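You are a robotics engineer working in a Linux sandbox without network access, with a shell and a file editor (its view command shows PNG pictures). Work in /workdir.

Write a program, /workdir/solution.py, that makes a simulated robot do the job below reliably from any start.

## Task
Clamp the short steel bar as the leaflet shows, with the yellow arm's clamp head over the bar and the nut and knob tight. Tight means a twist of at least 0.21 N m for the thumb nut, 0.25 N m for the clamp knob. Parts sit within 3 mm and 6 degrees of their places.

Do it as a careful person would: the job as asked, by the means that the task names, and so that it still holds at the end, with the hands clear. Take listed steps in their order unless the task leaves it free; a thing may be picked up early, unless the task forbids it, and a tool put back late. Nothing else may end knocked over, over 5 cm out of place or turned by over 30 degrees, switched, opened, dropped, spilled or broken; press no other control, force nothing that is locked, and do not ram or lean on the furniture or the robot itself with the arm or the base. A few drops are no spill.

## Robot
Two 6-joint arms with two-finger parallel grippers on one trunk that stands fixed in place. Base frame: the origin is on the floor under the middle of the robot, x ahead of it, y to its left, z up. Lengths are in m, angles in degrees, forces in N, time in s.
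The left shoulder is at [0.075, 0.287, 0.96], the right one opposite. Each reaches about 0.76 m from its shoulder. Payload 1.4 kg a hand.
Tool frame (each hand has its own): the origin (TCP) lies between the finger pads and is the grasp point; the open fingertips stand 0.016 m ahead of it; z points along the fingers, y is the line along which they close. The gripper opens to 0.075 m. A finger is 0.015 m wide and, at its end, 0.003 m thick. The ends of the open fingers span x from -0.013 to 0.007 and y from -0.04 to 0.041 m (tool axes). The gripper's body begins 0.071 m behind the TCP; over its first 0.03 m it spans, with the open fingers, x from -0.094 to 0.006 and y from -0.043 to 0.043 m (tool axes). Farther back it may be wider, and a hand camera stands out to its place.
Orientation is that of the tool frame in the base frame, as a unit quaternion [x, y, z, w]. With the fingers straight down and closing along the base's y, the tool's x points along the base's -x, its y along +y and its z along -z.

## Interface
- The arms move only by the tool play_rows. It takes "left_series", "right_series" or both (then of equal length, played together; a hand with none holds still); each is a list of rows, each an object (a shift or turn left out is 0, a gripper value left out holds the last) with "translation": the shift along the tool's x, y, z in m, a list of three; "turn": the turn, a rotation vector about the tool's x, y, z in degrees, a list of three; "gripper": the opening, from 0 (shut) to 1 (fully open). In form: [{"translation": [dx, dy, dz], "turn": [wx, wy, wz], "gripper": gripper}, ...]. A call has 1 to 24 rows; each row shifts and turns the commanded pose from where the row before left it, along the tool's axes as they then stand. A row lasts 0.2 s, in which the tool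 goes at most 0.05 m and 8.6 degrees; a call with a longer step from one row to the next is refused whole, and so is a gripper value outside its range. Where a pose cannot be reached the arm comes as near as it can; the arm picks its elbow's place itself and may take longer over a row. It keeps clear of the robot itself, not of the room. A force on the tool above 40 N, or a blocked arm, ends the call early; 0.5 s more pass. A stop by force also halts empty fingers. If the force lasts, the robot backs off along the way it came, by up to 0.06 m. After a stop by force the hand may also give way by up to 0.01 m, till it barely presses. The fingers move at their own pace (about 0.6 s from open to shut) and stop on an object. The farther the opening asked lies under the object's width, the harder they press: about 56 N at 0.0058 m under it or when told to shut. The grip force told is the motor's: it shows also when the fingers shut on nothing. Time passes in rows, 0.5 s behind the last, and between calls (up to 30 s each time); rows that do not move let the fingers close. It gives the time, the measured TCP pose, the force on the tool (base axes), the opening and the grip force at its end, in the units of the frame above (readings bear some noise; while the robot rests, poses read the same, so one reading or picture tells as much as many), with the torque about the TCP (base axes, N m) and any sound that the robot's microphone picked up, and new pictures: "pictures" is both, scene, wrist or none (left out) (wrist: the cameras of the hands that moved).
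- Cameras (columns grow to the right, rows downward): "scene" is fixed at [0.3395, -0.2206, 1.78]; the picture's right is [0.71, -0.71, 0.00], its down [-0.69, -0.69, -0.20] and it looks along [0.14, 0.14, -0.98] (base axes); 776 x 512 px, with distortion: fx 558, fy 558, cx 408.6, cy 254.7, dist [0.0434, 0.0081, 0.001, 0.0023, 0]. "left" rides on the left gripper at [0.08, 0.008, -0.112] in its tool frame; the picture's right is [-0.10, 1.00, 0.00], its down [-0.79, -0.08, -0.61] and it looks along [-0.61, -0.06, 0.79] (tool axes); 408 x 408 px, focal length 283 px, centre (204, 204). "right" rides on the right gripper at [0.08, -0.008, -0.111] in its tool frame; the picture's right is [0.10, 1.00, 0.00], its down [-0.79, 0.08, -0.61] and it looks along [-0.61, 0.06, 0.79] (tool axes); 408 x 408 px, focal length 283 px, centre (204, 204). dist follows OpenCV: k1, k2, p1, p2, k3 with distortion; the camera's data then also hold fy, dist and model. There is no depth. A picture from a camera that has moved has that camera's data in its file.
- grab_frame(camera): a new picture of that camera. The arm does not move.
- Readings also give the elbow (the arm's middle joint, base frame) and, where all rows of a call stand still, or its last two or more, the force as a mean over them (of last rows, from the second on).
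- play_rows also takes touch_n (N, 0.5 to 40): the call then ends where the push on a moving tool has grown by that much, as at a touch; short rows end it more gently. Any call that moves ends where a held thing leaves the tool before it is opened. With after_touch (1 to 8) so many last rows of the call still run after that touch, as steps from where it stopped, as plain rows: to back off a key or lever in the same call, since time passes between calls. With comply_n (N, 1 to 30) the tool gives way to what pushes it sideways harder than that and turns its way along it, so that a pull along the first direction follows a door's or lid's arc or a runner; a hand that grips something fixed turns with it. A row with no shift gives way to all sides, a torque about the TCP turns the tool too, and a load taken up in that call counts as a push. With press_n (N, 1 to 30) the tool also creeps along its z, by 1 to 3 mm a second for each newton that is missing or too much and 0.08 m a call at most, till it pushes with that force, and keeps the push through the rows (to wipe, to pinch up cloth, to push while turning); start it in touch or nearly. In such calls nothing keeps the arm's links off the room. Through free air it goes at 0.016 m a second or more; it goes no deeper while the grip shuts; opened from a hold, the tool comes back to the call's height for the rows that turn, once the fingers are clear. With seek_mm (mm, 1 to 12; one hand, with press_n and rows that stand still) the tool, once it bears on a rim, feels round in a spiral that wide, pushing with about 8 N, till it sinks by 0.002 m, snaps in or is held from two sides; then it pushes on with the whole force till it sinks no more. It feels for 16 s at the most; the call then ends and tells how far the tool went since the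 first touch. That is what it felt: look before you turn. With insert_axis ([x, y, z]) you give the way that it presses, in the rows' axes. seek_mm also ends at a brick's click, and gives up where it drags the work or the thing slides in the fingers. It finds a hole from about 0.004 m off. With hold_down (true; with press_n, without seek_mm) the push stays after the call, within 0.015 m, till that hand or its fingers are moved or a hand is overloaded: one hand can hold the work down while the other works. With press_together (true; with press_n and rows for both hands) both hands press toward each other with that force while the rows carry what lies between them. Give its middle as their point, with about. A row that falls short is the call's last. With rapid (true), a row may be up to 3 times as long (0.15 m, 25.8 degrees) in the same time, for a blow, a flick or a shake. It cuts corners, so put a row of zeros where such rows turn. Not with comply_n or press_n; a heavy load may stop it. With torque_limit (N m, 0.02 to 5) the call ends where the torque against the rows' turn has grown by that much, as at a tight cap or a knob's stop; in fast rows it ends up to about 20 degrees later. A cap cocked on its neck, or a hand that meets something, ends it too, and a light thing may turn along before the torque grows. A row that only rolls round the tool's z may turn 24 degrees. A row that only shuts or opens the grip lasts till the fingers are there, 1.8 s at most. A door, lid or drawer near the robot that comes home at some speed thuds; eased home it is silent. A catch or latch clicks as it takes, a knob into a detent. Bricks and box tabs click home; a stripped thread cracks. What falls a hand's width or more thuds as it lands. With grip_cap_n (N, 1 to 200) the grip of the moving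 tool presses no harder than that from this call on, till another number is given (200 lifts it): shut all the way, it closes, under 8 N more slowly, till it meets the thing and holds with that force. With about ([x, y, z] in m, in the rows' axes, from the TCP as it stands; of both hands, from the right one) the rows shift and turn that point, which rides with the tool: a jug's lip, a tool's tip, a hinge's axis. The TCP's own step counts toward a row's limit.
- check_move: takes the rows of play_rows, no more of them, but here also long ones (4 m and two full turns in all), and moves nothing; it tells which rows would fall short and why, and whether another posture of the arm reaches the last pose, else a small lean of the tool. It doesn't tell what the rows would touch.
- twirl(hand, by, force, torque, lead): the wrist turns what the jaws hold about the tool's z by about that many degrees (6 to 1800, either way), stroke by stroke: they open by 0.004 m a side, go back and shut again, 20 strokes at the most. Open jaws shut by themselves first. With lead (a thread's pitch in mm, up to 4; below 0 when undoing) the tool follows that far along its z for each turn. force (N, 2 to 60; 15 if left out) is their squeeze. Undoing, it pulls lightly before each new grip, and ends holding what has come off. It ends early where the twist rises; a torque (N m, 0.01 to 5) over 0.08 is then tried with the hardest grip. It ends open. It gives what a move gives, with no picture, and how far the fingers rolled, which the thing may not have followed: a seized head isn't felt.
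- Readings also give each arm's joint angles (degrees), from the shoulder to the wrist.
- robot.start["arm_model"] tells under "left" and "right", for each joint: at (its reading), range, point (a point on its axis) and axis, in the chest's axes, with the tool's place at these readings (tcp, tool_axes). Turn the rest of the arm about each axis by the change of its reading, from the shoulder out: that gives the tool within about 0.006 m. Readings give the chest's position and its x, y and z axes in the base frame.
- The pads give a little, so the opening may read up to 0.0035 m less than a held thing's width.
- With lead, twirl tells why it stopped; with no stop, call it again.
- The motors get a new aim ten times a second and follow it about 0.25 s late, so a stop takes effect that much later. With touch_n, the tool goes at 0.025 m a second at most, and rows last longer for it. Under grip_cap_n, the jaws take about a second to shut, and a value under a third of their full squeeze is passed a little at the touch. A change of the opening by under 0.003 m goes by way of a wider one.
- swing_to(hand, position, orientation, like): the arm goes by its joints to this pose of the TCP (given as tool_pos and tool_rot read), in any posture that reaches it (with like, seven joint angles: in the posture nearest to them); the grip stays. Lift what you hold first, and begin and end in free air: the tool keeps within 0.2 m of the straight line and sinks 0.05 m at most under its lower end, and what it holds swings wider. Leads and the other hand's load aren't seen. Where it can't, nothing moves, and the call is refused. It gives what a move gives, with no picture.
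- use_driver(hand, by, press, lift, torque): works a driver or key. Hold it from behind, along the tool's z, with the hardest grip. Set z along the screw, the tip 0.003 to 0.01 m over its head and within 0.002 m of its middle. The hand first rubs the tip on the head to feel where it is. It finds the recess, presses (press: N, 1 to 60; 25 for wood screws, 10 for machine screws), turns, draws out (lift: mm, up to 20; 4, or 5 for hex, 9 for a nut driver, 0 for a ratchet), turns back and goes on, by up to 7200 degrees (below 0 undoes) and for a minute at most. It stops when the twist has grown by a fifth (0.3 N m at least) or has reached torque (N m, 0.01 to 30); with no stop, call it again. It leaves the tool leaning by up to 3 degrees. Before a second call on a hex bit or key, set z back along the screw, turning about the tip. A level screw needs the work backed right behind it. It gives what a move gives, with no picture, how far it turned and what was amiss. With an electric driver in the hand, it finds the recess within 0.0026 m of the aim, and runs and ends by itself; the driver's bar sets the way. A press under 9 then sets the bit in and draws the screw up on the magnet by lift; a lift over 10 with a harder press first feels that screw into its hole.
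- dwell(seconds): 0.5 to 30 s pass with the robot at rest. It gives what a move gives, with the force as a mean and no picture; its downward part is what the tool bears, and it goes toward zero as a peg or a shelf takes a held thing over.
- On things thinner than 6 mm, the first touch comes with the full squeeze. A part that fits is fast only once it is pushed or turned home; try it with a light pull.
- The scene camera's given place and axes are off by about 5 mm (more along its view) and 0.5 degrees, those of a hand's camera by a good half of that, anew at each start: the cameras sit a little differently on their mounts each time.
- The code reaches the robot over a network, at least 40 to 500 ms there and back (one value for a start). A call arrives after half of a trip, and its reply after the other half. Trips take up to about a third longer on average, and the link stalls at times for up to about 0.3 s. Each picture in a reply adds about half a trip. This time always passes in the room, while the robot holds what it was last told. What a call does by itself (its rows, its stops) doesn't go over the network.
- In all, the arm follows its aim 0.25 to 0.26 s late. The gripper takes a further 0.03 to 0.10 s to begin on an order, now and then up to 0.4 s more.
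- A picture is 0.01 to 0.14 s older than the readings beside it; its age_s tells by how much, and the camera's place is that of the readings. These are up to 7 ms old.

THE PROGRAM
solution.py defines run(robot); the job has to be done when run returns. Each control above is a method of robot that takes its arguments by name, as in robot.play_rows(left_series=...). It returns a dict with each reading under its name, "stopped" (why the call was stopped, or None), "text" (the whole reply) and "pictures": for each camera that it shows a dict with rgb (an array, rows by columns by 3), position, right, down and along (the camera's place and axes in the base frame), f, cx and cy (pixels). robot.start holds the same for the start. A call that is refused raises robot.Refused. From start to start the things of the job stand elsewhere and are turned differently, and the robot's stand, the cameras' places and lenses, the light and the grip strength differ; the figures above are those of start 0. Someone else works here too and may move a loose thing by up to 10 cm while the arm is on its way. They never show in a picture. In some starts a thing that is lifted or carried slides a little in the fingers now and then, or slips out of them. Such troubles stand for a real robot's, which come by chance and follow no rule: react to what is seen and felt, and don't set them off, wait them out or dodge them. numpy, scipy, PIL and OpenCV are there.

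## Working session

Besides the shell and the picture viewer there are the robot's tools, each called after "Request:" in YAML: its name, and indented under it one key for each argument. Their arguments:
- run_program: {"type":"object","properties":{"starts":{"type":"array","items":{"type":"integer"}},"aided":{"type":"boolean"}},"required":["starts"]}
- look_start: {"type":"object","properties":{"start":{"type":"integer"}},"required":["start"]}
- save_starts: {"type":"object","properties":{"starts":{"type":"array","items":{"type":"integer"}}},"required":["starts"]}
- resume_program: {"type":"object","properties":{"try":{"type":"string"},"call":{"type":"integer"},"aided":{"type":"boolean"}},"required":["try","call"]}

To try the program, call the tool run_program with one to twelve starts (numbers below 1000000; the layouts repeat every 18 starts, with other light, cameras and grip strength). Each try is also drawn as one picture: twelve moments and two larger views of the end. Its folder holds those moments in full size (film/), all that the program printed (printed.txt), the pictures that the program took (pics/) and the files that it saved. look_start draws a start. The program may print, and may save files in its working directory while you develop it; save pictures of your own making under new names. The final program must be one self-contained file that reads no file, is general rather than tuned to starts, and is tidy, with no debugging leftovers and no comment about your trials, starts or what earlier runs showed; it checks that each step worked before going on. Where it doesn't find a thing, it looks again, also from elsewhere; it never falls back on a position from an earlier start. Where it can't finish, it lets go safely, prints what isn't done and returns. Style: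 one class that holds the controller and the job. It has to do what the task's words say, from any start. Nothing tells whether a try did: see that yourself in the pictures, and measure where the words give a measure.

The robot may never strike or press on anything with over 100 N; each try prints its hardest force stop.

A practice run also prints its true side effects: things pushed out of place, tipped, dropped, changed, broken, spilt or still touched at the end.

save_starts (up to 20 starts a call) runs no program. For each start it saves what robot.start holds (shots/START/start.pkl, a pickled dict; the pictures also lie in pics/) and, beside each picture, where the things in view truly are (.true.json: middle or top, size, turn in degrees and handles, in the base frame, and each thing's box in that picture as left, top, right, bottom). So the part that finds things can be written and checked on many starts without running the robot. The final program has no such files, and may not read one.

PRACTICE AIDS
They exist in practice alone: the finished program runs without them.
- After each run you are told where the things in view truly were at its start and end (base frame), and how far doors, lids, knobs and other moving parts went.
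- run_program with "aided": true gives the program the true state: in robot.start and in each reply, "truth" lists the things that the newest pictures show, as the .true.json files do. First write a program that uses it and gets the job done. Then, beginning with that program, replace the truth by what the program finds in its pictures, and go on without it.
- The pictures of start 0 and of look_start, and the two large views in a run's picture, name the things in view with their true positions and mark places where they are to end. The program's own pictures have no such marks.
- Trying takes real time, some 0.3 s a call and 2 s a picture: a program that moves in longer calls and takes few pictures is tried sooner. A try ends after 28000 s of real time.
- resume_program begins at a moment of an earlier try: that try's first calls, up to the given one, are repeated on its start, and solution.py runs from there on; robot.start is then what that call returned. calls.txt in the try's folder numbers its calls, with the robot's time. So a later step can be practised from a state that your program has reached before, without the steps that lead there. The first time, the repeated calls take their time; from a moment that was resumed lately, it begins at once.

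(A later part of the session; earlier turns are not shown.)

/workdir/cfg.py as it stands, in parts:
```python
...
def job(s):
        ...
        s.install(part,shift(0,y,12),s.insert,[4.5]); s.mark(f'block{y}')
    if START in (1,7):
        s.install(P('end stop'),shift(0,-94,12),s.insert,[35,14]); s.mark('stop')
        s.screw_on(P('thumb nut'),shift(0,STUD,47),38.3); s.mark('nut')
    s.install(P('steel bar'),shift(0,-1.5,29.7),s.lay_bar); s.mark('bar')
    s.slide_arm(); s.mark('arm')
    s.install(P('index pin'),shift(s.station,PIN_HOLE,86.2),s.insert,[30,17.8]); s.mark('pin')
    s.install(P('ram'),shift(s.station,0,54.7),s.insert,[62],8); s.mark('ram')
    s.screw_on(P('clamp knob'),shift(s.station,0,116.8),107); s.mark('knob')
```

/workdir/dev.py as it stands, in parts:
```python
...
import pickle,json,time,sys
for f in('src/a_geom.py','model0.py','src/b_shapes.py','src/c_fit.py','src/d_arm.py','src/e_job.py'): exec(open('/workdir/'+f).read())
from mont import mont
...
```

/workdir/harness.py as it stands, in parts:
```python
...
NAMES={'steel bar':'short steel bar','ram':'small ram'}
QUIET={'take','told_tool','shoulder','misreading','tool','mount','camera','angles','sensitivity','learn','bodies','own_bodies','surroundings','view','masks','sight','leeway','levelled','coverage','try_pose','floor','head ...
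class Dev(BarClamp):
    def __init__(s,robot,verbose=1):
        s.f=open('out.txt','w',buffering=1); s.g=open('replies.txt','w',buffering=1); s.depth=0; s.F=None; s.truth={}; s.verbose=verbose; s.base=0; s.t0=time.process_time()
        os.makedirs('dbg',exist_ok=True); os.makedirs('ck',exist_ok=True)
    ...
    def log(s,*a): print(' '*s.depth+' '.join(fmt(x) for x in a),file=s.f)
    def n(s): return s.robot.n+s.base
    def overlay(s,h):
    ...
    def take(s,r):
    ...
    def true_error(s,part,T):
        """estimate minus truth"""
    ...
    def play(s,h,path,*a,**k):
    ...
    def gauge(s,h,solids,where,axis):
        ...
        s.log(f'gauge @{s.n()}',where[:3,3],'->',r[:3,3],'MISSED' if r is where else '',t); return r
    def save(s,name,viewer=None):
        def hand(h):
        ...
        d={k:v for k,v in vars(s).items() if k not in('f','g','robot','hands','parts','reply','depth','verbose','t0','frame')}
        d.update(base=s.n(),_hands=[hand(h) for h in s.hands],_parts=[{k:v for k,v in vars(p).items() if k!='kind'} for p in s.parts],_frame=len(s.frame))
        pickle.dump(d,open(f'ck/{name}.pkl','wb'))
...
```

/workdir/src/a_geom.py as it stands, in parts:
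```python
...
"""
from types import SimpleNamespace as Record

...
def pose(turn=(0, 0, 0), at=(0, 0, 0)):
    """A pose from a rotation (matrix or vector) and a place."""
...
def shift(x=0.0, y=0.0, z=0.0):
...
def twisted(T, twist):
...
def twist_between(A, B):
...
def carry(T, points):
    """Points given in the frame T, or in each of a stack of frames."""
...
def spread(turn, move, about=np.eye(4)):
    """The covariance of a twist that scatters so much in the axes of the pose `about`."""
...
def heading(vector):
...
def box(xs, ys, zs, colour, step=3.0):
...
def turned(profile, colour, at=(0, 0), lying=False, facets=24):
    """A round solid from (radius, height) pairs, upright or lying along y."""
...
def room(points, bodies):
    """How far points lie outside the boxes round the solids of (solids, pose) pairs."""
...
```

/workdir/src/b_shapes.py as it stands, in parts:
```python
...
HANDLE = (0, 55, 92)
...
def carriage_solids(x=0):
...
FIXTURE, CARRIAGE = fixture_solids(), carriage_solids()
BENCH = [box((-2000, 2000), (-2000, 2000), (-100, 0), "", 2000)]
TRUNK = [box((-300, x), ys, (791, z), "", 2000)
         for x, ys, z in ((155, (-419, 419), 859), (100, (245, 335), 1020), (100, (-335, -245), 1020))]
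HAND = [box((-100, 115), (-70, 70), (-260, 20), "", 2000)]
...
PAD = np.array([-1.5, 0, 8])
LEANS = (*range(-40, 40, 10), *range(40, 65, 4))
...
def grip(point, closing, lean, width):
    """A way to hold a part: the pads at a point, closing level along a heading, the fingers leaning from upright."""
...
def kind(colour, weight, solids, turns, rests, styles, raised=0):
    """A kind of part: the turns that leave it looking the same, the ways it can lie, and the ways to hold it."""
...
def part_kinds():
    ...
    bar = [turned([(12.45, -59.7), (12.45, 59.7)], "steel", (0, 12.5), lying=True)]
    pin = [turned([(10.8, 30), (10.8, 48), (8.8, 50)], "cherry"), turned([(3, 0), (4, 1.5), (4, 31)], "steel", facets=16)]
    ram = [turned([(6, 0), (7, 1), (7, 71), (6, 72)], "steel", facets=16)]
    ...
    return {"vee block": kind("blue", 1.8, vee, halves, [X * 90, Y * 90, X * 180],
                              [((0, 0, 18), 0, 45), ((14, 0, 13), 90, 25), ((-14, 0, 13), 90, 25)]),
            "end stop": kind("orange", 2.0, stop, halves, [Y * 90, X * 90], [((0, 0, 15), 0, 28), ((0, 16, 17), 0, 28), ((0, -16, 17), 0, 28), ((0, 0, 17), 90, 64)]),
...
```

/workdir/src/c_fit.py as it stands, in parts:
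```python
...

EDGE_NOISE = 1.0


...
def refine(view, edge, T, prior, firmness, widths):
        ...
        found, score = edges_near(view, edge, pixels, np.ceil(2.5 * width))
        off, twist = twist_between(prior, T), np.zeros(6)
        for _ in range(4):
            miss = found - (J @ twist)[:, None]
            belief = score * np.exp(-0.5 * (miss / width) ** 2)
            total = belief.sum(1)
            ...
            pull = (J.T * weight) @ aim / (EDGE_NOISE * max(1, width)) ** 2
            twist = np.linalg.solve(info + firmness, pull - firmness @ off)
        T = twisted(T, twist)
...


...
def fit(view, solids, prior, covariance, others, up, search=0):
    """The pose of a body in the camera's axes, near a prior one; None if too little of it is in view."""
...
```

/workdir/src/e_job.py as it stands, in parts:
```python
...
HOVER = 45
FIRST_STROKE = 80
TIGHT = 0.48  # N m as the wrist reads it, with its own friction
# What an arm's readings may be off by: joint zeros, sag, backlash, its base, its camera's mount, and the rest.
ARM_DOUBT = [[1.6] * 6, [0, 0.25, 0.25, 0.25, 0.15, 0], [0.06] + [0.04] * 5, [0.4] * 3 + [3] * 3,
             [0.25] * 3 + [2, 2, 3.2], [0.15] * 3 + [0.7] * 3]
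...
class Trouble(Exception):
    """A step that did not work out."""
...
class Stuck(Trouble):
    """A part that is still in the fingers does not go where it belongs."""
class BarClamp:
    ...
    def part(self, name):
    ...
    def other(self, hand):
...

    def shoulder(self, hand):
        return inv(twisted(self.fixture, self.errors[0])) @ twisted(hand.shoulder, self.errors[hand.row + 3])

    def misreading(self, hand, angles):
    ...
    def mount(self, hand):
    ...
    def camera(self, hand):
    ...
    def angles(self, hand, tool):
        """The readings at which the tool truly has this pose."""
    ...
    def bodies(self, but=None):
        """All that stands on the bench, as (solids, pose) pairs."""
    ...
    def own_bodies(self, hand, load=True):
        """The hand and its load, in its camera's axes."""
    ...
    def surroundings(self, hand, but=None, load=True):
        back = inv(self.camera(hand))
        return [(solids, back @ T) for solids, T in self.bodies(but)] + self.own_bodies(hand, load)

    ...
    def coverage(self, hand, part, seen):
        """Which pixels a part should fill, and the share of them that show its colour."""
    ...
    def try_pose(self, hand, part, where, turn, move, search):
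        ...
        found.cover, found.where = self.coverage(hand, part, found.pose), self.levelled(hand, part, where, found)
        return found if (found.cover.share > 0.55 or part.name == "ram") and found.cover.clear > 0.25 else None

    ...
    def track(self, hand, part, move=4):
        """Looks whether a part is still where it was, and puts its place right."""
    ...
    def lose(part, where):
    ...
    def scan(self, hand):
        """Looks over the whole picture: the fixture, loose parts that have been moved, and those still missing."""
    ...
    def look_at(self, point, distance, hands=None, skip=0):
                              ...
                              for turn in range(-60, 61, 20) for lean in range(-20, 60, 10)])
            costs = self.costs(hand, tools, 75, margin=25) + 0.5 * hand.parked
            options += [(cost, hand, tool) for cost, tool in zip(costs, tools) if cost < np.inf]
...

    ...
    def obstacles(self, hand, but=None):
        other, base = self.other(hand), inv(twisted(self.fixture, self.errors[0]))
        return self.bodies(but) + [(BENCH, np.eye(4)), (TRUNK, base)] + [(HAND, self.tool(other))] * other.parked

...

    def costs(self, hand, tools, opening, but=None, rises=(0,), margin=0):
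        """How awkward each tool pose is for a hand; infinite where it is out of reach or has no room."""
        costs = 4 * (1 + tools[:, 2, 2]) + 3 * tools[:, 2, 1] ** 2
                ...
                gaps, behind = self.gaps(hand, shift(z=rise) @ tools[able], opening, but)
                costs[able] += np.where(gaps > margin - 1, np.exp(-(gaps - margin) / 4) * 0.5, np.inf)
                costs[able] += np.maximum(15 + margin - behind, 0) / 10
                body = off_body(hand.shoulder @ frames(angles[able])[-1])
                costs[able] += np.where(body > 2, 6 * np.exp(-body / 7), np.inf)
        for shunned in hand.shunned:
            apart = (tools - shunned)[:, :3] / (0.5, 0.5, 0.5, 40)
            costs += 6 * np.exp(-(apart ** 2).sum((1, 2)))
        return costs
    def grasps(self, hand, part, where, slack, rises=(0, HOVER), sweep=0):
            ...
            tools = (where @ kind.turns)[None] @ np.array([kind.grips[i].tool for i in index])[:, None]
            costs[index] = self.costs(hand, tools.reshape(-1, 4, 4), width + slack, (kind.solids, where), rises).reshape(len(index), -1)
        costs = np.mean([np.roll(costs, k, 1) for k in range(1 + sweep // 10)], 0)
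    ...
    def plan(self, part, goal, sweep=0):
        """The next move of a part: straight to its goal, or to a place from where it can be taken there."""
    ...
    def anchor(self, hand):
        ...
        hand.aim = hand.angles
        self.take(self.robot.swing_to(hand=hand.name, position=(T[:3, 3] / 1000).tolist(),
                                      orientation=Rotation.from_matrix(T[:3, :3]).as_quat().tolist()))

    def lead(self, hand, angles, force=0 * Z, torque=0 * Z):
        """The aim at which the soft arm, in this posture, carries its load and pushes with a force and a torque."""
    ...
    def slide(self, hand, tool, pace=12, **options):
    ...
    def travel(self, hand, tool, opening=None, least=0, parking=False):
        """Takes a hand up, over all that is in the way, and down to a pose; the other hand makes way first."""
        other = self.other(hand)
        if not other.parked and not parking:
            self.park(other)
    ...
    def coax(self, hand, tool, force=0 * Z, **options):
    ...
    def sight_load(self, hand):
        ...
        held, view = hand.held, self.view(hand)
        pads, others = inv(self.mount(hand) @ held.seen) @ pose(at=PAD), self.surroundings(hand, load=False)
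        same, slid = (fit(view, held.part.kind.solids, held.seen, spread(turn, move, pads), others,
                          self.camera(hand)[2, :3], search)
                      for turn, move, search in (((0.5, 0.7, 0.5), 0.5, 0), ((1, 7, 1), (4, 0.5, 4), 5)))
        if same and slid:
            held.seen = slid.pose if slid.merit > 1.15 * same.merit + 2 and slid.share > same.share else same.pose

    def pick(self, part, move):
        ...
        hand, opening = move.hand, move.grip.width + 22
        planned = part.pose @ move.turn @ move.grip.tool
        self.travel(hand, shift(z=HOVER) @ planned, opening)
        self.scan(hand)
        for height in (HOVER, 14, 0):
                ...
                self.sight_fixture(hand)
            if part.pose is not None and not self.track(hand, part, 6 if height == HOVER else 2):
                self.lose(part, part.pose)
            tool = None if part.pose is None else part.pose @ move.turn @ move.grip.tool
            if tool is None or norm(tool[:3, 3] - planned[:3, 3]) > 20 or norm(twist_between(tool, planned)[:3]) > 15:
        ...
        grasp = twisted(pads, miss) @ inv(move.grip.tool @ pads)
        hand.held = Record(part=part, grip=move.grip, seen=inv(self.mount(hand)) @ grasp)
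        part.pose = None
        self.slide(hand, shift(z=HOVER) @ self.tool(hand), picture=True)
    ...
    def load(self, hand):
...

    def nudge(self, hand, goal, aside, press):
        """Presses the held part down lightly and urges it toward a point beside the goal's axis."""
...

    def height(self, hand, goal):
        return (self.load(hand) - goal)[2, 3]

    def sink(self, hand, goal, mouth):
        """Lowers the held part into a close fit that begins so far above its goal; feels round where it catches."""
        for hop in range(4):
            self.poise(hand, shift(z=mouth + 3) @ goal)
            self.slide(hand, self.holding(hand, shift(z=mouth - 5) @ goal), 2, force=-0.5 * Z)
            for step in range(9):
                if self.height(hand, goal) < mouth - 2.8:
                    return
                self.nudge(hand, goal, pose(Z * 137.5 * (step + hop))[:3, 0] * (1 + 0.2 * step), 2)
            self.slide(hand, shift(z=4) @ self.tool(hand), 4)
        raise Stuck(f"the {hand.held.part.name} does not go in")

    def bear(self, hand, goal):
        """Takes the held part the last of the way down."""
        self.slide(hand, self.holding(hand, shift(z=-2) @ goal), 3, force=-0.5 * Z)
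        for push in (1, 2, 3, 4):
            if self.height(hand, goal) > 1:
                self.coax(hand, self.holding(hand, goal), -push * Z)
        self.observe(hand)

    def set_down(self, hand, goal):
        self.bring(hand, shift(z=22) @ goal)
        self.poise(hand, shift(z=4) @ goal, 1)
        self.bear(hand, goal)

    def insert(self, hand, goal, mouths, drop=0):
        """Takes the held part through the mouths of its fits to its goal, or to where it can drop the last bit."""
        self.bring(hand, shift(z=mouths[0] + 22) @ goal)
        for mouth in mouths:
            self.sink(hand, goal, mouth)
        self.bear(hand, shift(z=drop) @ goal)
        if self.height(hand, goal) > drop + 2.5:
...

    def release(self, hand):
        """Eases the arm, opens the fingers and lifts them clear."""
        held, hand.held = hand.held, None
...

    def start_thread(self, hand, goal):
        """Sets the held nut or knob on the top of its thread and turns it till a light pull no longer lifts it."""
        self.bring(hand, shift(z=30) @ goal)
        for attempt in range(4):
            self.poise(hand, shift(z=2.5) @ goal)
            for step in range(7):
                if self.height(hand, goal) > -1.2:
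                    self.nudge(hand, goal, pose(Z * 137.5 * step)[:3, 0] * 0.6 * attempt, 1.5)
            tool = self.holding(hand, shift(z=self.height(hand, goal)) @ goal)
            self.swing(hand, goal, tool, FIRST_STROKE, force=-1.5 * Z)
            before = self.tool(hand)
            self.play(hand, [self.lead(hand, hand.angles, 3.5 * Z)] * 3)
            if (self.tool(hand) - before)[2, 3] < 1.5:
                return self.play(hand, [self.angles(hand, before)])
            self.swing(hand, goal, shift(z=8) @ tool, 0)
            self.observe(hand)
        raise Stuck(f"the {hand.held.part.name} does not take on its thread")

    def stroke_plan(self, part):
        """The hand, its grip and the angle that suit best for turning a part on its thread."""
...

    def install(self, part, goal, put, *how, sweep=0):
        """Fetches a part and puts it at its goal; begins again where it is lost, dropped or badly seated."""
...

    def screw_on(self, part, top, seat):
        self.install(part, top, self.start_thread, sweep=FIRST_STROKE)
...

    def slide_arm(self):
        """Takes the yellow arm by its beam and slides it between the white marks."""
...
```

```bash
cd /workdir && python3 - <<'EOF'
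import re
def sub(path,pairs):
    s=open(path).read()
    for a,b in pairs:
        assert s.count(a)==1,(s.count(a),a)
        s=s.replace(a,b)
    open(path,'w').write(s)
def swap(path,start,end,new):
    s=open(path).read(); i=s.index(start); j=s.index(end,i+1) if end else len(s)
    open(path,'w').write(s[:i]+new+s[j:])
sub('src/b_shapes.py',[
('((14, 0, 13), 90, 25), ((-14, 0, 13), 90, 25)','((14, 0, 18), 90, 25), ((-14, 0, 18), 90, 25)'),
('turned([(10.8, 30), (10.8, 48), (8.8, 50)], "cherry"), turned([(3, 0), (4, 1.5), (4, 31)], "steel", facets=16)',
 'turned([(9.8, 30), (10.8, 31), (10.8, 48), (8.8, 50)], "cherry"),\n           turned([(2.9, 0), (3.9, 1.5), (3.9, 31)], "steel", facets=16)'),
('TRUNK = [box((-300, x), ys, (791, z), "", 2000)','TRUNK = [box((-300, x), ys, (791, z), "hand", 2000)')])
sub('src/c_fit.py',[
('''        off, twist = twist_between(prior, T), np.zeros(6)
''','''        off, twist = twist_between(prior, T), np.zeros(6)
        away = edge.points.mean(0) - inv(T)[:3, 3]
        depth = np.r_[0, 0, 0, away] * SIZE_NOISE / norm(edge.points.std(0))
'''),
('''            twist = np.linalg.solve(info + firmness''','''            blur = np.eye(6) - np.outer(info @ depth, depth) / (1 + depth @ info @ depth)
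            info, pull = blur @ info, blur @ pull
            twist = np.linalg.solve(info + firmness'''),
('EDGE_NOISE = 1.0\n','EDGE_NOISE = 1.0  # pixels\nSIZE_NOISE = 0.2  # mm that a body may look larger or smaller than it is, and so nearer or farther\n')])
E='src/e_job.py'
sub(E,[
('''    def shoulder(self, hand):
        return inv(twisted(self.fixture, self.errors[0])) @ twisted(hand.shoulder, self.errors[hand.row + 3])
''','''    def base(self):
        return inv(twisted(self.fixture, self.errors[0]))

    def shoulder(self, hand):
        return self.base() @ twisted(hand.shoulder, self.errors[hand.row + 3])
'''),
('''        back = inv(self.camera(hand))
        return [(solids, back @ T) for solids, T in self.bodies(but)] + self.own_bodies(hand, load)''',
'''        back, bodies = inv(self.camera(hand)), self.bodies(but) + [(TRUNK, self.base())]
        return [(solids, back @ T) for solids, T in bodies] + self.own_bodies(hand, load)'''),
('''        other, base = self.other(hand), inv(twisted(self.fixture, self.errors[0]))
        return self.bodies(but) + [(BENCH, np.eye(4)), (TRUNK, base)] + [(HAND, self.tool(other))] * other.parked''',
'''        other = self.other(hand)
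        return self.bodies(but) + [(BENCH, np.eye(4)), (TRUNK, self.base())] + [(HAND, self.tool(other))] * other.parked'''),
('''        return found if (found.cover.share > 0.55 or part.name == "ram") and found.cover.clear > 0.25 else None''',
'''        return found if part.name == "ram" or found.cover.share > 0.55 and found.cover.clear > 0.25 else None'''),
('''    def costs(self, hand, tools, opening, but=None, rises=(0,), margin=0):
        """How awkward each tool pose is for a hand; infinite where it is out of reach or has no room."""''',
'''    def costs(self, hand, tools, opening, target, but=None, rises=(0,), margin=0):
        """How awkward each tool pose is for work on a target; infinite where it is out of reach or has no room."""'''),
('''                costs[able] += np.where(gaps > margin - 1, np.exp(-(gaps - margin) / 4) * 0.5, np.inf)
''','''                costs[able] += np.where(gaps > margin - 0.5, np.exp(-(gaps - margin) / 2.5) * 1.5, np.inf)
'''),
('''                costs[able] += np.where(body > 2, 6 * np.exp(-body / 7), np.inf)
''','''                costs[able] += np.where(body > 2, 6 * np.exp(-body / 7), np.inf)
                sight = np.linspace(target, carry(shift(z=rise) @ tools[able], hand.mount[None, :3, 3])[:, 0], 8)
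                costs[able] += 4 * (room(sight, [(TRUNK, self.base())]).min(0) < 12)
'''),
('self.costs(hand, tools, 75, margin=25)','self.costs(hand, tools, 75, point, margin=25)'),
('''            costs[index] = self.costs(hand, tools.reshape(-1, 4, 4), width + slack, (kind.solids, where), rises).reshape(len(index), -1)''',
'''            costs[index] = self.costs(hand, tools.reshape(-1, 4, 4), width + slack, carry(where, kind.middle),
                                      (kind.solids, where), rises).reshape(len(index), -1)'''),
('''        pads, others = inv(self.mount(hand) @ held.seen) @ pose(at=PAD), self.surroundings(hand, load=False)
        same, slid = (fit(view, held.part.kind.solids, held.seen, spread(turn, move, pads), others,
                          self.camera(hand)[2, :3], search)
                      for turn, move, search in (((0.5, 0.7, 0.5), 0.5, 0), ((1, 7, 1), (4, 0.5, 4), 5)))
        if same and slid:
            held.seen = slid.pose if slid.merit > 1.15 * same.merit + 2 and slid.share > same.share else same.pose
''','''        pads, others = inv(self.mount(hand) @ held.taken) @ pose(at=PAD), self.surroundings(hand, load=False)
        same, slid = (fit(view, held.part.kind.solids, held.taken, spread(turn, move, pads), others,
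                          self.camera(hand)[2, :3], search)
                      for turn, move, search in (((0.5, 0.8, 0.5), 0.8, 0), ((1, 7, 1), (4, 0.5, 4), 5)))
        if same and slid and slid.merit > 1.25 * same.merit + 3 and slid.share > same.share:
            held.seen = held.taken = slid.pose
        elif same:
            held.seen = same.pose
'''),
('''        hand.held = Record(part=part, grip=move.grip, seen=inv(self.mount(hand)) @ grasp)
''','''        taken = inv(self.mount(hand)) @ grasp
        hand.held = Record(part=part, grip=move.grip, home=part.pose @ move.turn, taken=taken, seen=taken)
'''),
('''            if part.pose is not None and not self.track(hand, part, 6 if height == HOVER else 2):
                self.lose(part, part.pose)
''','''            if (part.pose is not None and not self.track(hand, part, 6 if height == HOVER else 2)
                    and self.coverage(hand, part, inv(self.camera(hand)) @ part.pose).clear > 0.4):
                self.lose(part, part.pose)
'''),
('''        planned = part.pose @ move.turn @ move.grip.tool
''','''        planned = part.pose @ move.turn @ move.grip.tool
        hand.shunned.append(planned)
'''),
('''        self.take(self.robot.swing_to(hand=hand.name, position=(T[:3, 3] / 1000).tolist(),
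                                      orientation=Rotation.from_matrix(T[:3, :3]).as_quat().tolist()))
''','''        with suppress(self.robot.Refused):
            self.take(self.robot.swing_to(hand=hand.name, position=(T[:3, 3] / 1000).tolist(),
                                          orientation=Rotation.from_matrix(T[:3, :3]).as_quat().tolist()))
'''),
('FIRST_STROKE = 80\n','FIRST_STROKE = 80\n# Where to try a close fit next: along the line of sight, which is the least certain, and across it.\nHOPS = [(0, 0), (-1.4, 0), (1.4, 0), (0, 1), (0, -1), (-2.8, 0), (2.8, 0), (-1.4, -1), (1.4, 1), (-4.2, 0), (4.2, 0)]\n'),
])
sub('src/a_geom.py',[('from types import','from contextlib import suppress\nfrom types import')])
swap(E,'    def nudge(self','    def bear(self','''    def height(self, hand, goal):
        return (self.load(hand) - goal)[2, 3]

    def scrub(self, hand, goal, depth, steps, press):
        """Presses the held part down lightly and urges it this way and that; True once it has sunk to a depth."""
        for step in range(steps):
            off = (self.load(hand) - goal)[:3, 3]
            if off[2] < depth:
                return True
            aside = pose(Z * 137.5 * step)[:3, 0] * 0.3 * step
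            way = (aside - off) * (1, 1, 0)
            self.coax(hand, self.holding(hand, shift(*aside[:2], off[2] - 1) @ goal),
                      (0.5 + 0.15 * step) * way / max(norm(way), 1) - (press + 0.2 * step) * Z)
        return self.height(hand, goal) < depth

    def hops(self, hand, goal):
        """The goal, and poses beside it where it may truly lie."""
        sight = pose(Z * heading((goal - self.camera(hand))[:3, 3]))
        return [shift(*carry(sight, (*hop, 0))) @ goal for hop in HOPS]

    def sink(self, hand, goal, mouth):
        """Lowers the held part into a close fit that begins so far above its goal; gives the goal as it was felt."""
        for hop, aim in enumerate(self.hops(hand, goal)):
            if hop:
                self.poise(hand, shift(z=mouth + 3) @ aim)
            self.slide(hand, self.holding(hand, shift(z=mouth - 5) @ aim), 2, force=-0.5 * Z)
            if self.scrub(hand, aim, mouth - 2.4, 6, 2):
                return shift(*(self.load(hand) - goal)[:2, 3]) @ goal
            self.slide(hand, shift(z=5) @ self.tool(hand), 4)
        raise Stuck(f"the {hand.held.part.name} does not go in")

''')
sub(E,[('''        for mouth in mouths:
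            self.sink(hand, goal, mouth)
''','''        self.poise(hand, shift(z=mouths[0] + 3) @ goal)
        for mouth in mouths:
            goal = self.sink(hand, goal, mouth)
'''),
('''    def release(self, hand):
''','''    def put_back(self, hand):
        """Sets the held part down where it was taken from."""
        held = hand.held
        self.slide(hand, shift(z=HOVER) @ self.tool(hand))
        if held.part.name in ("index pin", "ram") and held.home[2, 2] > 0.9 and not held.part.astray:
            with suppress(Stuck):
                self.insert(hand, held.home, [32 - held.home[2, 3]])
        else:
            self.set_down(hand, held.home)
        self.release(hand)

    def sits(self, hand, part, goal):
        """Looks whether a part that has been let go lies at its goal."""
        middle = pose(at=part.kind.middle)
        part.pose = goal
        found = self.sight(hand, part.kind.solids, goal, spread(3, 2, middle), 3)
        if found is None or found.share < 0.28 * part.kind.contrast:
            return False
        off = twist_between(goal @ middle, self.camera(hand) @ found.pose @ middle)
        return norm(off[:3]) < 4 and norm(off[3:]) < 2.6

    def release(self, hand):
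''')])
swap(E,'    def start_thread(self','    def stroke_plan(self','''    def start_thread(self, hand, goal):
        """Sets the held nut or knob on the top of its thread and turns it till a light pull no longer lifts it."""
        self.bring(hand, shift(z=30) @ goal)
        for aim in self.hops(hand, goal):
            self.poise(hand, shift(z=4) @ aim)
            self.scrub(hand, aim, 0.3, 7, 1.5)
            tool = self.holding(hand, shift(z=self.height(hand, aim)) @ aim)
            self.swing(hand, aim, tool, FIRST_STROKE, force=-1.5 * Z)
            before = self.tool(hand)
            self.play(hand, [self.lead(hand, hand.angles, 3.5 * Z)] * 3)
            if (self.tool(hand) - before)[2, 3] < 1.5:
                return self.play(hand, [self.angles(hand, before)])
            self.swing(hand, aim, shift(z=8) @ tool, 0)
        raise Stuck(f"the {hand.held.part.name} does not take on its thread")

''')
swap(E,'    def install(self','    def screw_on(self','''    def move_part(self, part, move, put, how):
        """Makes one planned move; True if the part then sits at its goal."""
        hand = move.hand
        if not self.pick(part, move):
            return False
        try:
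            put(hand, move.target, *how) if move.direct else self.set_down(hand, move.target)
        except Stuck:
            self.put_back(hand)
            return False
        self.release(hand)
        if move.direct and self.sits(hand, part, move.target):
            return True
        part.pose, part.astray = move.target, True
        if move.direct or not self.track(hand, part):
            self.lose(part, move.target)
        return False

    def install(self, part, goal, put, *how, sweep=0):
        """Fetches a part and puts it at its goal; begins again where it is lost, dropped or badly seated."""
        for hand in self.hands:
            hand.shunned = []
        for _ in range(10):
            self.search([part], part.last)
            move = self.plan(part, goal, sweep)
            try:
                part.seated = self.move_part(part, move, put, how)
            except Dropped:
                self.scan(move.hand)
            if part.seated:
                return
        raise Trouble(f"the {part.name} is not in its place")

''')
swap(E,'    def slide_arm(self',None,'''    def drag_arm(self, hand, tool):
        """Moves the gripped arm along the bridge to its station, with as much force as its friction asks for."""
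        push = 4 * np.sign(-self.carriage[0, 3])
        for _ in range(20):
            way, before = -self.carriage[0, 3], self.tool(hand)
            if abs(way) < 0.4:
                return
            if abs(way) > 25:
                self.slide(hand, shift(-3 * np.sign(way)) @ tool, 8, force=push * X)
            else:
                self.coax(hand, shift(np.clip(way, -5, 5)) @ before, push * X)
            self.carriage = shift((self.tool(hand) - before)[0, 3]) @ self.carriage
            self.carriage = self.gauge(hand, CARRIAGE, self.carriage, X)
            left = -self.carriage[0, 3]
            if left * way < 0:
                push *= -0.7
            elif abs(way - left) < 0.4 * min(abs(way), 5):
                push = np.clip(push + np.sign(left) * (0.5 + 0.15 * min(abs(left), 5)), -15, 15)

    def slide_arm(self):
        """Takes the yellow arm by its beam and slides it between the white marks."""
        tools = np.array([grip(HANDLE, closing, lean, 23).tool for closing in (0, 180) for lean in LEANS])
        for _ in range(4):
            self.frame, costs = FIXTURE, 0
            for x in (0, self.station / 2, self.station):
                self.carriage = shift(x)
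                costs += np.array([self.costs(hand, shift(x) @ tools, 45, HANDLE + x * X, rises=(0, HOVER))
                                   for hand in self.hands])
            side, best = np.unravel_index(costs.argmin(), costs.shape)
            hand = self.hands[side]
            self.reach(hand, self.carriage @ tools[best], 45)
            self.carriage = self.gauge(hand, CARRIAGE, self.carriage, X)
            self.settle(hand, self.carriage @ tools[best], 1.5, 2)
            self.jaws(hand, 0)
            self.drag_arm(hand, tools[best])
            self.let_go(hand, 45)
            self.station, self.carriage = self.gauge(hand, CARRIAGE, self.carriage, X)[0, 3], None
            self.frame = FIXTURE + carriage_solids(self.station)
            if abs(self.station) < 1:
                return
        raise Trouble("the clamp arm is not between its marks")
''')
sub('harness.py',[("'nudge',","'base','hops',"),
("    def save(s,name,viewer=None):","""    def sits(s,h,p,goal):
        r=super().sits(h,p,goal); m=pose(at=p.kind.middle); f=s.sight(h,p.kind.solids,goal,spread(3,2,m),3)
        s.log(f'sits {r} @{s.n()}',f,f and twist_between(goal@m,s.camera(h)@f.pose@m),s.true_error(p,goal)); return r
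    def scrub(s,h,goal,depth,*a):
        n=s.n(); r=super().scrub(h,goal,depth,*a); s.log(f'scrub {r} {s.n()-n} steps @{s.n()} depth {depth:.1f}',(s.load(h)-goal)[:3,3]); return r
    def save(s,name,viewer=None):"""),("'hops',","'hops','sits','scrub','move_part','let_go','bring','release',")])
sub('cfg.py',[('STUD,47)','STUD,45.4)'),('-1.5,29.7','-1.5,30.4'),('PIN_HOLE,86.2','115,86.2'),('54.7),s.insert,[62],8','55.4),s.insert,[61.4],7'),('0,116.8),107','0,115.2),107')])
EOF
python3 t11.py 2>&1 | cut -c1-170
```

```text
Traceback (most recent call last):
  File "/workdir/t11.py", line 27, in <module>
    c=[s.grasps(h,p,w,16)[0] for h in s.hands]; p.pose=None
       ~~~~~~~~^^^^^^^^^^
  File "<string>", line 413, in grasps
  File "<string>", line 387, in costs
  File "<string>", line 86, in shoulder
TypeError: 'int' object is not callable
```

```bash
cd /workdir && sed -i 's/s\.base=0/s.base_n=0/; s/s\.robot\.n+s\.base$/s.robot.n+s.base_n/; s/d\.update(base=s\.n()/d.update(base_n=s.n()/; s/n=d\.pop(._frame.); vars(s)/n=d.pop("_frame"); d.pop("base",0); vars(s)/' harness.py && sed -i 's/^    if START in (1,7):/    if START in (1,7,8):/' cfg.py && python3 t11.py 2>&1 | cut -c1-170
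```

```text
 0 |bloc L359 0 0|bloc L215 -10 0|stop L375 10 4|nut R529 20 1|pin R589 40 2|ram R624 44 2|knob R611 40 1
 1 |bloc L272 10 1|bloc L249 -10 0|stop L157 -20 1|nut R494 20 1|pin R608 40 2|ram R637 48 2|knob L701 -40 inf
 2 |bloc L217 -10 0|bloc L247 -20 2|stop L345 20 3|nut L701 -40 inf|pin R564 30 2|ram R594 40 1|knob R482 20 0
 3 |bloc L200 -10 0|bloc L236 -10 0|stop L350 0 0|nut R587 40 1|pin L634 48 2|ram R685 60 3|knob L654 52 3
 4 |bloc L295 -10 0|bloc L230 -10 0|stop L214 10 1|nut R560 30 1|pin R564 30 2|ram R595 40 1|knob L662 -40 inf
 5 |bloc L260 -10 0|bloc L265 -20 1|stop L174 -20 1|nut R656 52 2|pin R564 30 2|ram R595 40 1|knob R451 10 0
 6 |bloc L236 -20 1|bloc L324 30 1|stop L260 20 1|nut R477 20 1|pin R564 30 2|ram R595 40 1|knob R629 44 2
 7 |bloc L260 -10 1|bloc L211 -10 1|stop L269 -10 0|nut R656 48 4|pin R564 30 2|ram R595 40 1|knob R467 10 0
 8 |bloc L282 0 0|bloc L427 30 11|stop L219 -10 0|nut R449 10 0|pin R608 40 2|ram R637 48 2|knob R578 30 1
 9 |bloc R531 30 1|bloc R391 0 0|stop L444 10 0|nut R533 30 1|pin R450 0 1|ram R477 20 0|knob R456 10 0
10 |bloc R341 0 0|bloc L478 10 0|stop L416 0 0|nut R568 30 1|pin R450 0 1|ram R477 20 0|knob R267 -10 0
11 |bloc L301 -10 0|bloc L288 -10 0|stop L179 -20 2|nut R492 20 1|pin R564 30 2|ram R595 40 1|knob R665 52 2
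12 |bloc L285 0 0|bloc L283 -20 0| end s ?|nut R594 40 1|pin R589 40 2|ram R624 44 2|knob R489 20 0
13 |bloc L299 -10 0|bloc L206 -20 6|stop L271 0 0|nut R598 40 2|pin R564 30 2|ram R595 40 1|knob L660 -40 inf
14 |bloc R368 0 0|bloc R420 10 0|stop R577 40 4|nut R558 30 1|pin R429 0 1|ram R463 20 0|knob R395 10 0
15 |bloc L277 -10 0|bloc L136 -30 2|stop L313 0 0|nut R499 20 1|pin R564 30 2|ram R595 40 1|knob R683 56 4
16 |bloc R237 -10 0|bloc R501 30 6|stop R353 0 0|nut R567 30 1|pin R418 0 0|ram R460 20 0|knob R391 10 0
17 |bloc L266 -10 1|bloc L243 -10 1|stop L193 -20 1|nut R492 20 1|pin R608 40 2|ram R637 48 2|knob R702 56 4
```

Request:
run_program:
  starts: [7,0,6,8]
  aided: true

```text
start 7: the program ran to its end; ended at 233 s after 119 calls; force stops 0; side effects: none; picture: runs/032_start7/film.png
truly, at the start (base frame, m): vee block middle [0.209, 0.087, 0.755], turned 5.0 degrees; vee block middle [0.237, 0.184, 0.755], turned 96.0 degrees; end stop middle [0.322, 0.238, 0.753], turned -64.0 degrees; short steel bar middle [0.326, 0.148, 0.76], turned -45.0 degrees; index pin middle [0.601, -0.141, 0.767], turned -45.0 degrees; small ram middle [0.644, -0.184, 0.776], turned -45.0 degrees; thumb nut middle [0.695, -0.137, 0.748], turned 82.0 degrees; clamp knob middle [0.522, -0.234, 0.754], turned -55.0 degrees; small clamp arm middle [0.447, 0.108, 0.832], slid to 0.0 (shut 0.0, open 0.164); leaflet middle [0.589, 0.274, 0.873], turned -52.0 degrees
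truly, at the end (base frame, m): vee block middle [0.465, -0.059, 0.767], turned -45.0 degrees; vee block middle [0.518, -0.004, 0.767], turned 135.0 degrees; end stop middle [0.426, -0.098, 0.765], turned -45.0 degrees; short steel bar middle [0.326, 0.148, 0.76], turned -45.0 degrees; index pin middle [0.601, -0.141, 0.767], turned -45.0 degrees; small ram middle [0.644, -0.184, 0.776], turned -45.0 degrees; thumb nut middle [0.695, -0.137, 0.748], turned 82.0 degrees; clamp knob middle [0.522, -0.234, 0.754], turned -55.0 degrees; small clamp arm middle [0.447, 0.108, 0.832], slid to 0.0 (shut 0.0, open 0.164); leaflet middle [0.589, 0.274, 0.873], turned -52.0 degrees
truly, parts that move: small clamp arm slides from 0 (shut) to 164 (open) mm: 0 at the start, 0 to 0 on the way, 0 at the end
dev.Trouble: no hand can take the thumb nut to its place

start 0: the program ran to its end; ended at 949 s after 528 calls; force stops 0; side effects: none; picture: runs/032_start0/film.png
truly, at the start (base frame, m): vee block middle [0.281, 0.017, 0.755], turned 48.0 degrees; vee block middle [0.231, 0.169, 0.755], turned -17.0 degrees; end stop middle [0.43, 0.236, 0.753], turned -115.0 degrees; short steel bar middle [0.361, 0.113, 0.76], turned -45.0 degrees; index pin middle [0.636, -0.177, 0.767], turned -45.0 degrees; small ram middle [0.679, -0.219, 0.776], turned -45.0 degrees; thumb nut middle [0.588, -0.274, 0.748], turned -10.0 degrees; clamp knob middle [0.67, -0.344, 0.754], turned -77.0 degrees; small clamp arm middle [0.483, 0.073, 0.832], slid to 0.0 (shut 0.0, open 0.164)
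truly, at the end (base frame, m): vee block middle [0.553, -0.04, 0.767], turned -45.0 degrees; vee block middle [0.5, -0.094, 0.767], turned 135.0 degrees; end stop middle [0.43, 0.236, 0.753], turned -115.0 degrees; short steel bar middle [0.525, -0.069, 0.782], turned -45.0 degrees; index pin middle [0.609, 0.014, 0.851], turned 5.0 degrees; small ram middle [0.528, -0.067, 0.83], turned -6.0 degrees; thumb nut middle [0.588, -0.274, 0.748], turned -10.0 degrees; clamp knob middle [0.527, -0.067, 0.86], turned 99.0 degrees; small clamp arm middle [0.575, -0.02, 0.832], slid to 0.1305 (shut 0.0, open 0.164); shaft collar middle [0.155, 0.488, 0.748], turned -45.0 degrees; leaflet middle [0.77, 0.179, 0.873], turned -41.0 degrees; brass flange middle [0.028, 0.361, 0.749], turned -45.0 degrees; flat parts box right back ear middle [0.043, 0.549, 0.741], turned to 0.0 degrees (shut 90.0, open 0.0); flat parts box right lid wing middle [0.093, 0.613, 0.741], turned to 0.0 degrees (shut 90.0, open 0.0); flat parts box right side middle [-0.015, 0.492, 0.741], turned to 0.0 degrees (shut 90.0, open 0.0); leaflet middle [0.236, 0.78, 0.873], turned -45.0 degrees
truly, parts that move: small clamp arm slides from 0 (shut) to 164 (open) mm: 0 at the start, 0 to 130.6 on the way, 130.5 at the end; flat parts box right back ear turns from 90 (shut) to 0 (open) degrees: 0 at the start, 0 to 0 on the way, 0 at the end; flat parts box right lid wing turns from 90 (shut) to 0 (open) degrees: 0 at the start, 0 to 0 on the way, 0 at the end; flat parts box right side turns from 90 (shut) to 0 (open) degrees: 0 at the start, 0 to 0 on the way, 0 at the end
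dev.Trouble: the clamp knob does not get tight

start 6: the program ran to its end; ended at 693 s after 379 calls; force stops 0; side effects: none; picture: runs/032_start6/film.png
truly, at the start (base frame, m): vee block middle [0.229, 0.135, 0.755], turned 22.0 degrees; vee block middle [0.381, 0.255, 0.755], turned -44.0 degrees; end stop middle [0.32, 0.312, 0.753], turned -50.0 degrees; short steel bar middle [0.326, 0.148, 0.76], turned -45.0 degrees; index pin middle [0.601, -0.141, 0.767], turned -45.0 degrees; small ram middle [0.644, -0.184, 0.776], turned -45.0 degrees; thumb nut middle [0.523, -0.185, 0.748], turned 153.0 degrees; clamp knob middle [0.688, -0.262, 0.754], turned 59.0 degrees; small clamp arm middle [0.447, 0.108, 0.832], slid to 0.0 (shut 0.0, open 0.164); leaflet middle [0.657, 0.298, 0.873], turned -55.0 degrees
truly, at the end (base frame, m): vee block middle [0.464, -0.059, 0.767], turned -45.0 degrees; vee block middle [0.518, -0.004, 0.767], turned -45.0 degrees; end stop middle [0.32, 0.312, 0.753], turned -50.0 degrees; short steel bar middle [0.49, -0.033, 0.782], turned -45.0 degrees; index pin middle [0.574, 0.05, 0.851], turned 0.0 degrees; small ram middle [0.493, -0.033, 0.83], turned -16.0 degrees; thumb nut middle [0.523, -0.185, 0.748], turned 153.0 degrees; clamp knob middle [0.493, -0.033, 0.86], turned -52.0 degrees; small clamp arm middle [0.54, 0.015, 0.832], slid to 0.1318 (shut 0.0, open 0.164); leaflet middle [0.657, 0.298, 0.873], turned -55.0 degrees; flat parts box right lid wing middle [0.057, 0.648, 0.741], turned to 0.0 degrees (shut 90.0, open 0.0)
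truly, parts that move: small clamp arm slides from 0 (shut) to 164 (open) mm: 0 at the start, 0 to 131.9 on the way, 131.8 at the end; flat parts box right lid wing turns from 90 (shut) to 0 (open) degrees: 0 at the start, 0 to 0 on the way, 0 at the end

start 8: the program ran to its end; ended at 1547 s after 855 calls; force stops 0; side effects: none; picture: runs/032_start8/film.png
truly, at the start (base frame, m): vee block middle [0.265, 0.106, 0.755], turned -46.0 degrees; vee block middle [0.487, 0.31, 0.755], turned 127.0 degrees; end stop middle [0.277, 0.332, 0.753], turned 66.0 degrees; short steel bar middle [0.361, 0.183, 0.76], turned -45.0 degrees; index pin middle [0.636, -0.106, 0.767], turned -45.0 degrees; small ram middle [0.679, -0.148, 0.776], turned -45.0 degrees; thumb nut middle [0.498, -0.202, 0.748], turned 131.0 degrees; clamp knob middle [0.636, -0.253, 0.754], turned -14.0 degrees; small clamp arm middle [0.483, 0.143, 0.832], slid to 0.0 (shut 0.0, open 0.164)
truly, at the end (base frame, m): vee block middle [0.499, -0.023, 0.767], turned 135.0 degrees; vee block middle [0.554, 0.031, 0.767], turned 135.0 degrees; end stop middle [0.46, -0.062, 0.765], turned -44.0 degrees; short steel bar middle [0.526, 0.003, 0.782], turned -45.0 degrees; index pin middle [0.609, 0.084, 0.851], turned -30.0 degrees; small ram middle [0.528, 0.003, 0.83], turned 13.0 degrees; thumb nut middle [0.449, -0.074, 0.785], turned 162.0 degrees; clamp knob middle [0.528, 0.002, 0.86], turned -130.0 degrees; small clamp arm middle [0.576, 0.05, 0.832], slid to 0.1317 (shut 0.0, open 0.164); steel pinion middle [0.099, 0.488, 0.748], turned -45.0 degrees; shaft collar middle [0.156, 0.559, 0.748], turned -45.0 degrees; brass flange middle [0.028, 0.431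, 0.749], turned -45.0 degrees; leaflet middle [0.677, 0.349, 0.873], turned -47.0 degrees; flat parts box right back ear middle [0.043, 0.62, 0.741], turned to 0.0 degrees (shut 90.0, open 0.0); flat parts box right side middle [-0.015, 0.562, 0.741], turned to 0.0 degrees (shut 90.0, open 0.0); flat parts box right lid wing middle [0.093, 0.684, 0.741], turned to 0.0 degrees (shut 90.0, open 0.0)
truly, parts that move: small clamp arm slides from 0 (shut) to 164 (open) mm: 0 at the start, 0 to 131.8 on the way, 131.7 at the end; flat parts box right side turns from 90 (shut) to 0 (open) degrees: 0 at the start, 0 to 0 on the way, 0 at the end; flat parts box right front ear turns from 90 (shut) to 0 (open) degrees: -0 at the start, -0 to -0 on the way, -0 at the end; flat parts box right lid wing turns from 90 (shut) to 0 (open) degrees: 0 at the start, 0 to 0 on the way, 0 at the end; flat parts box right back ear turns from 90 (shut) to 0 (open) degrees: 0 at the start, 0 to 0 on the way, 0 at the end
dev.Trouble: the clamp knob does not get tight
```

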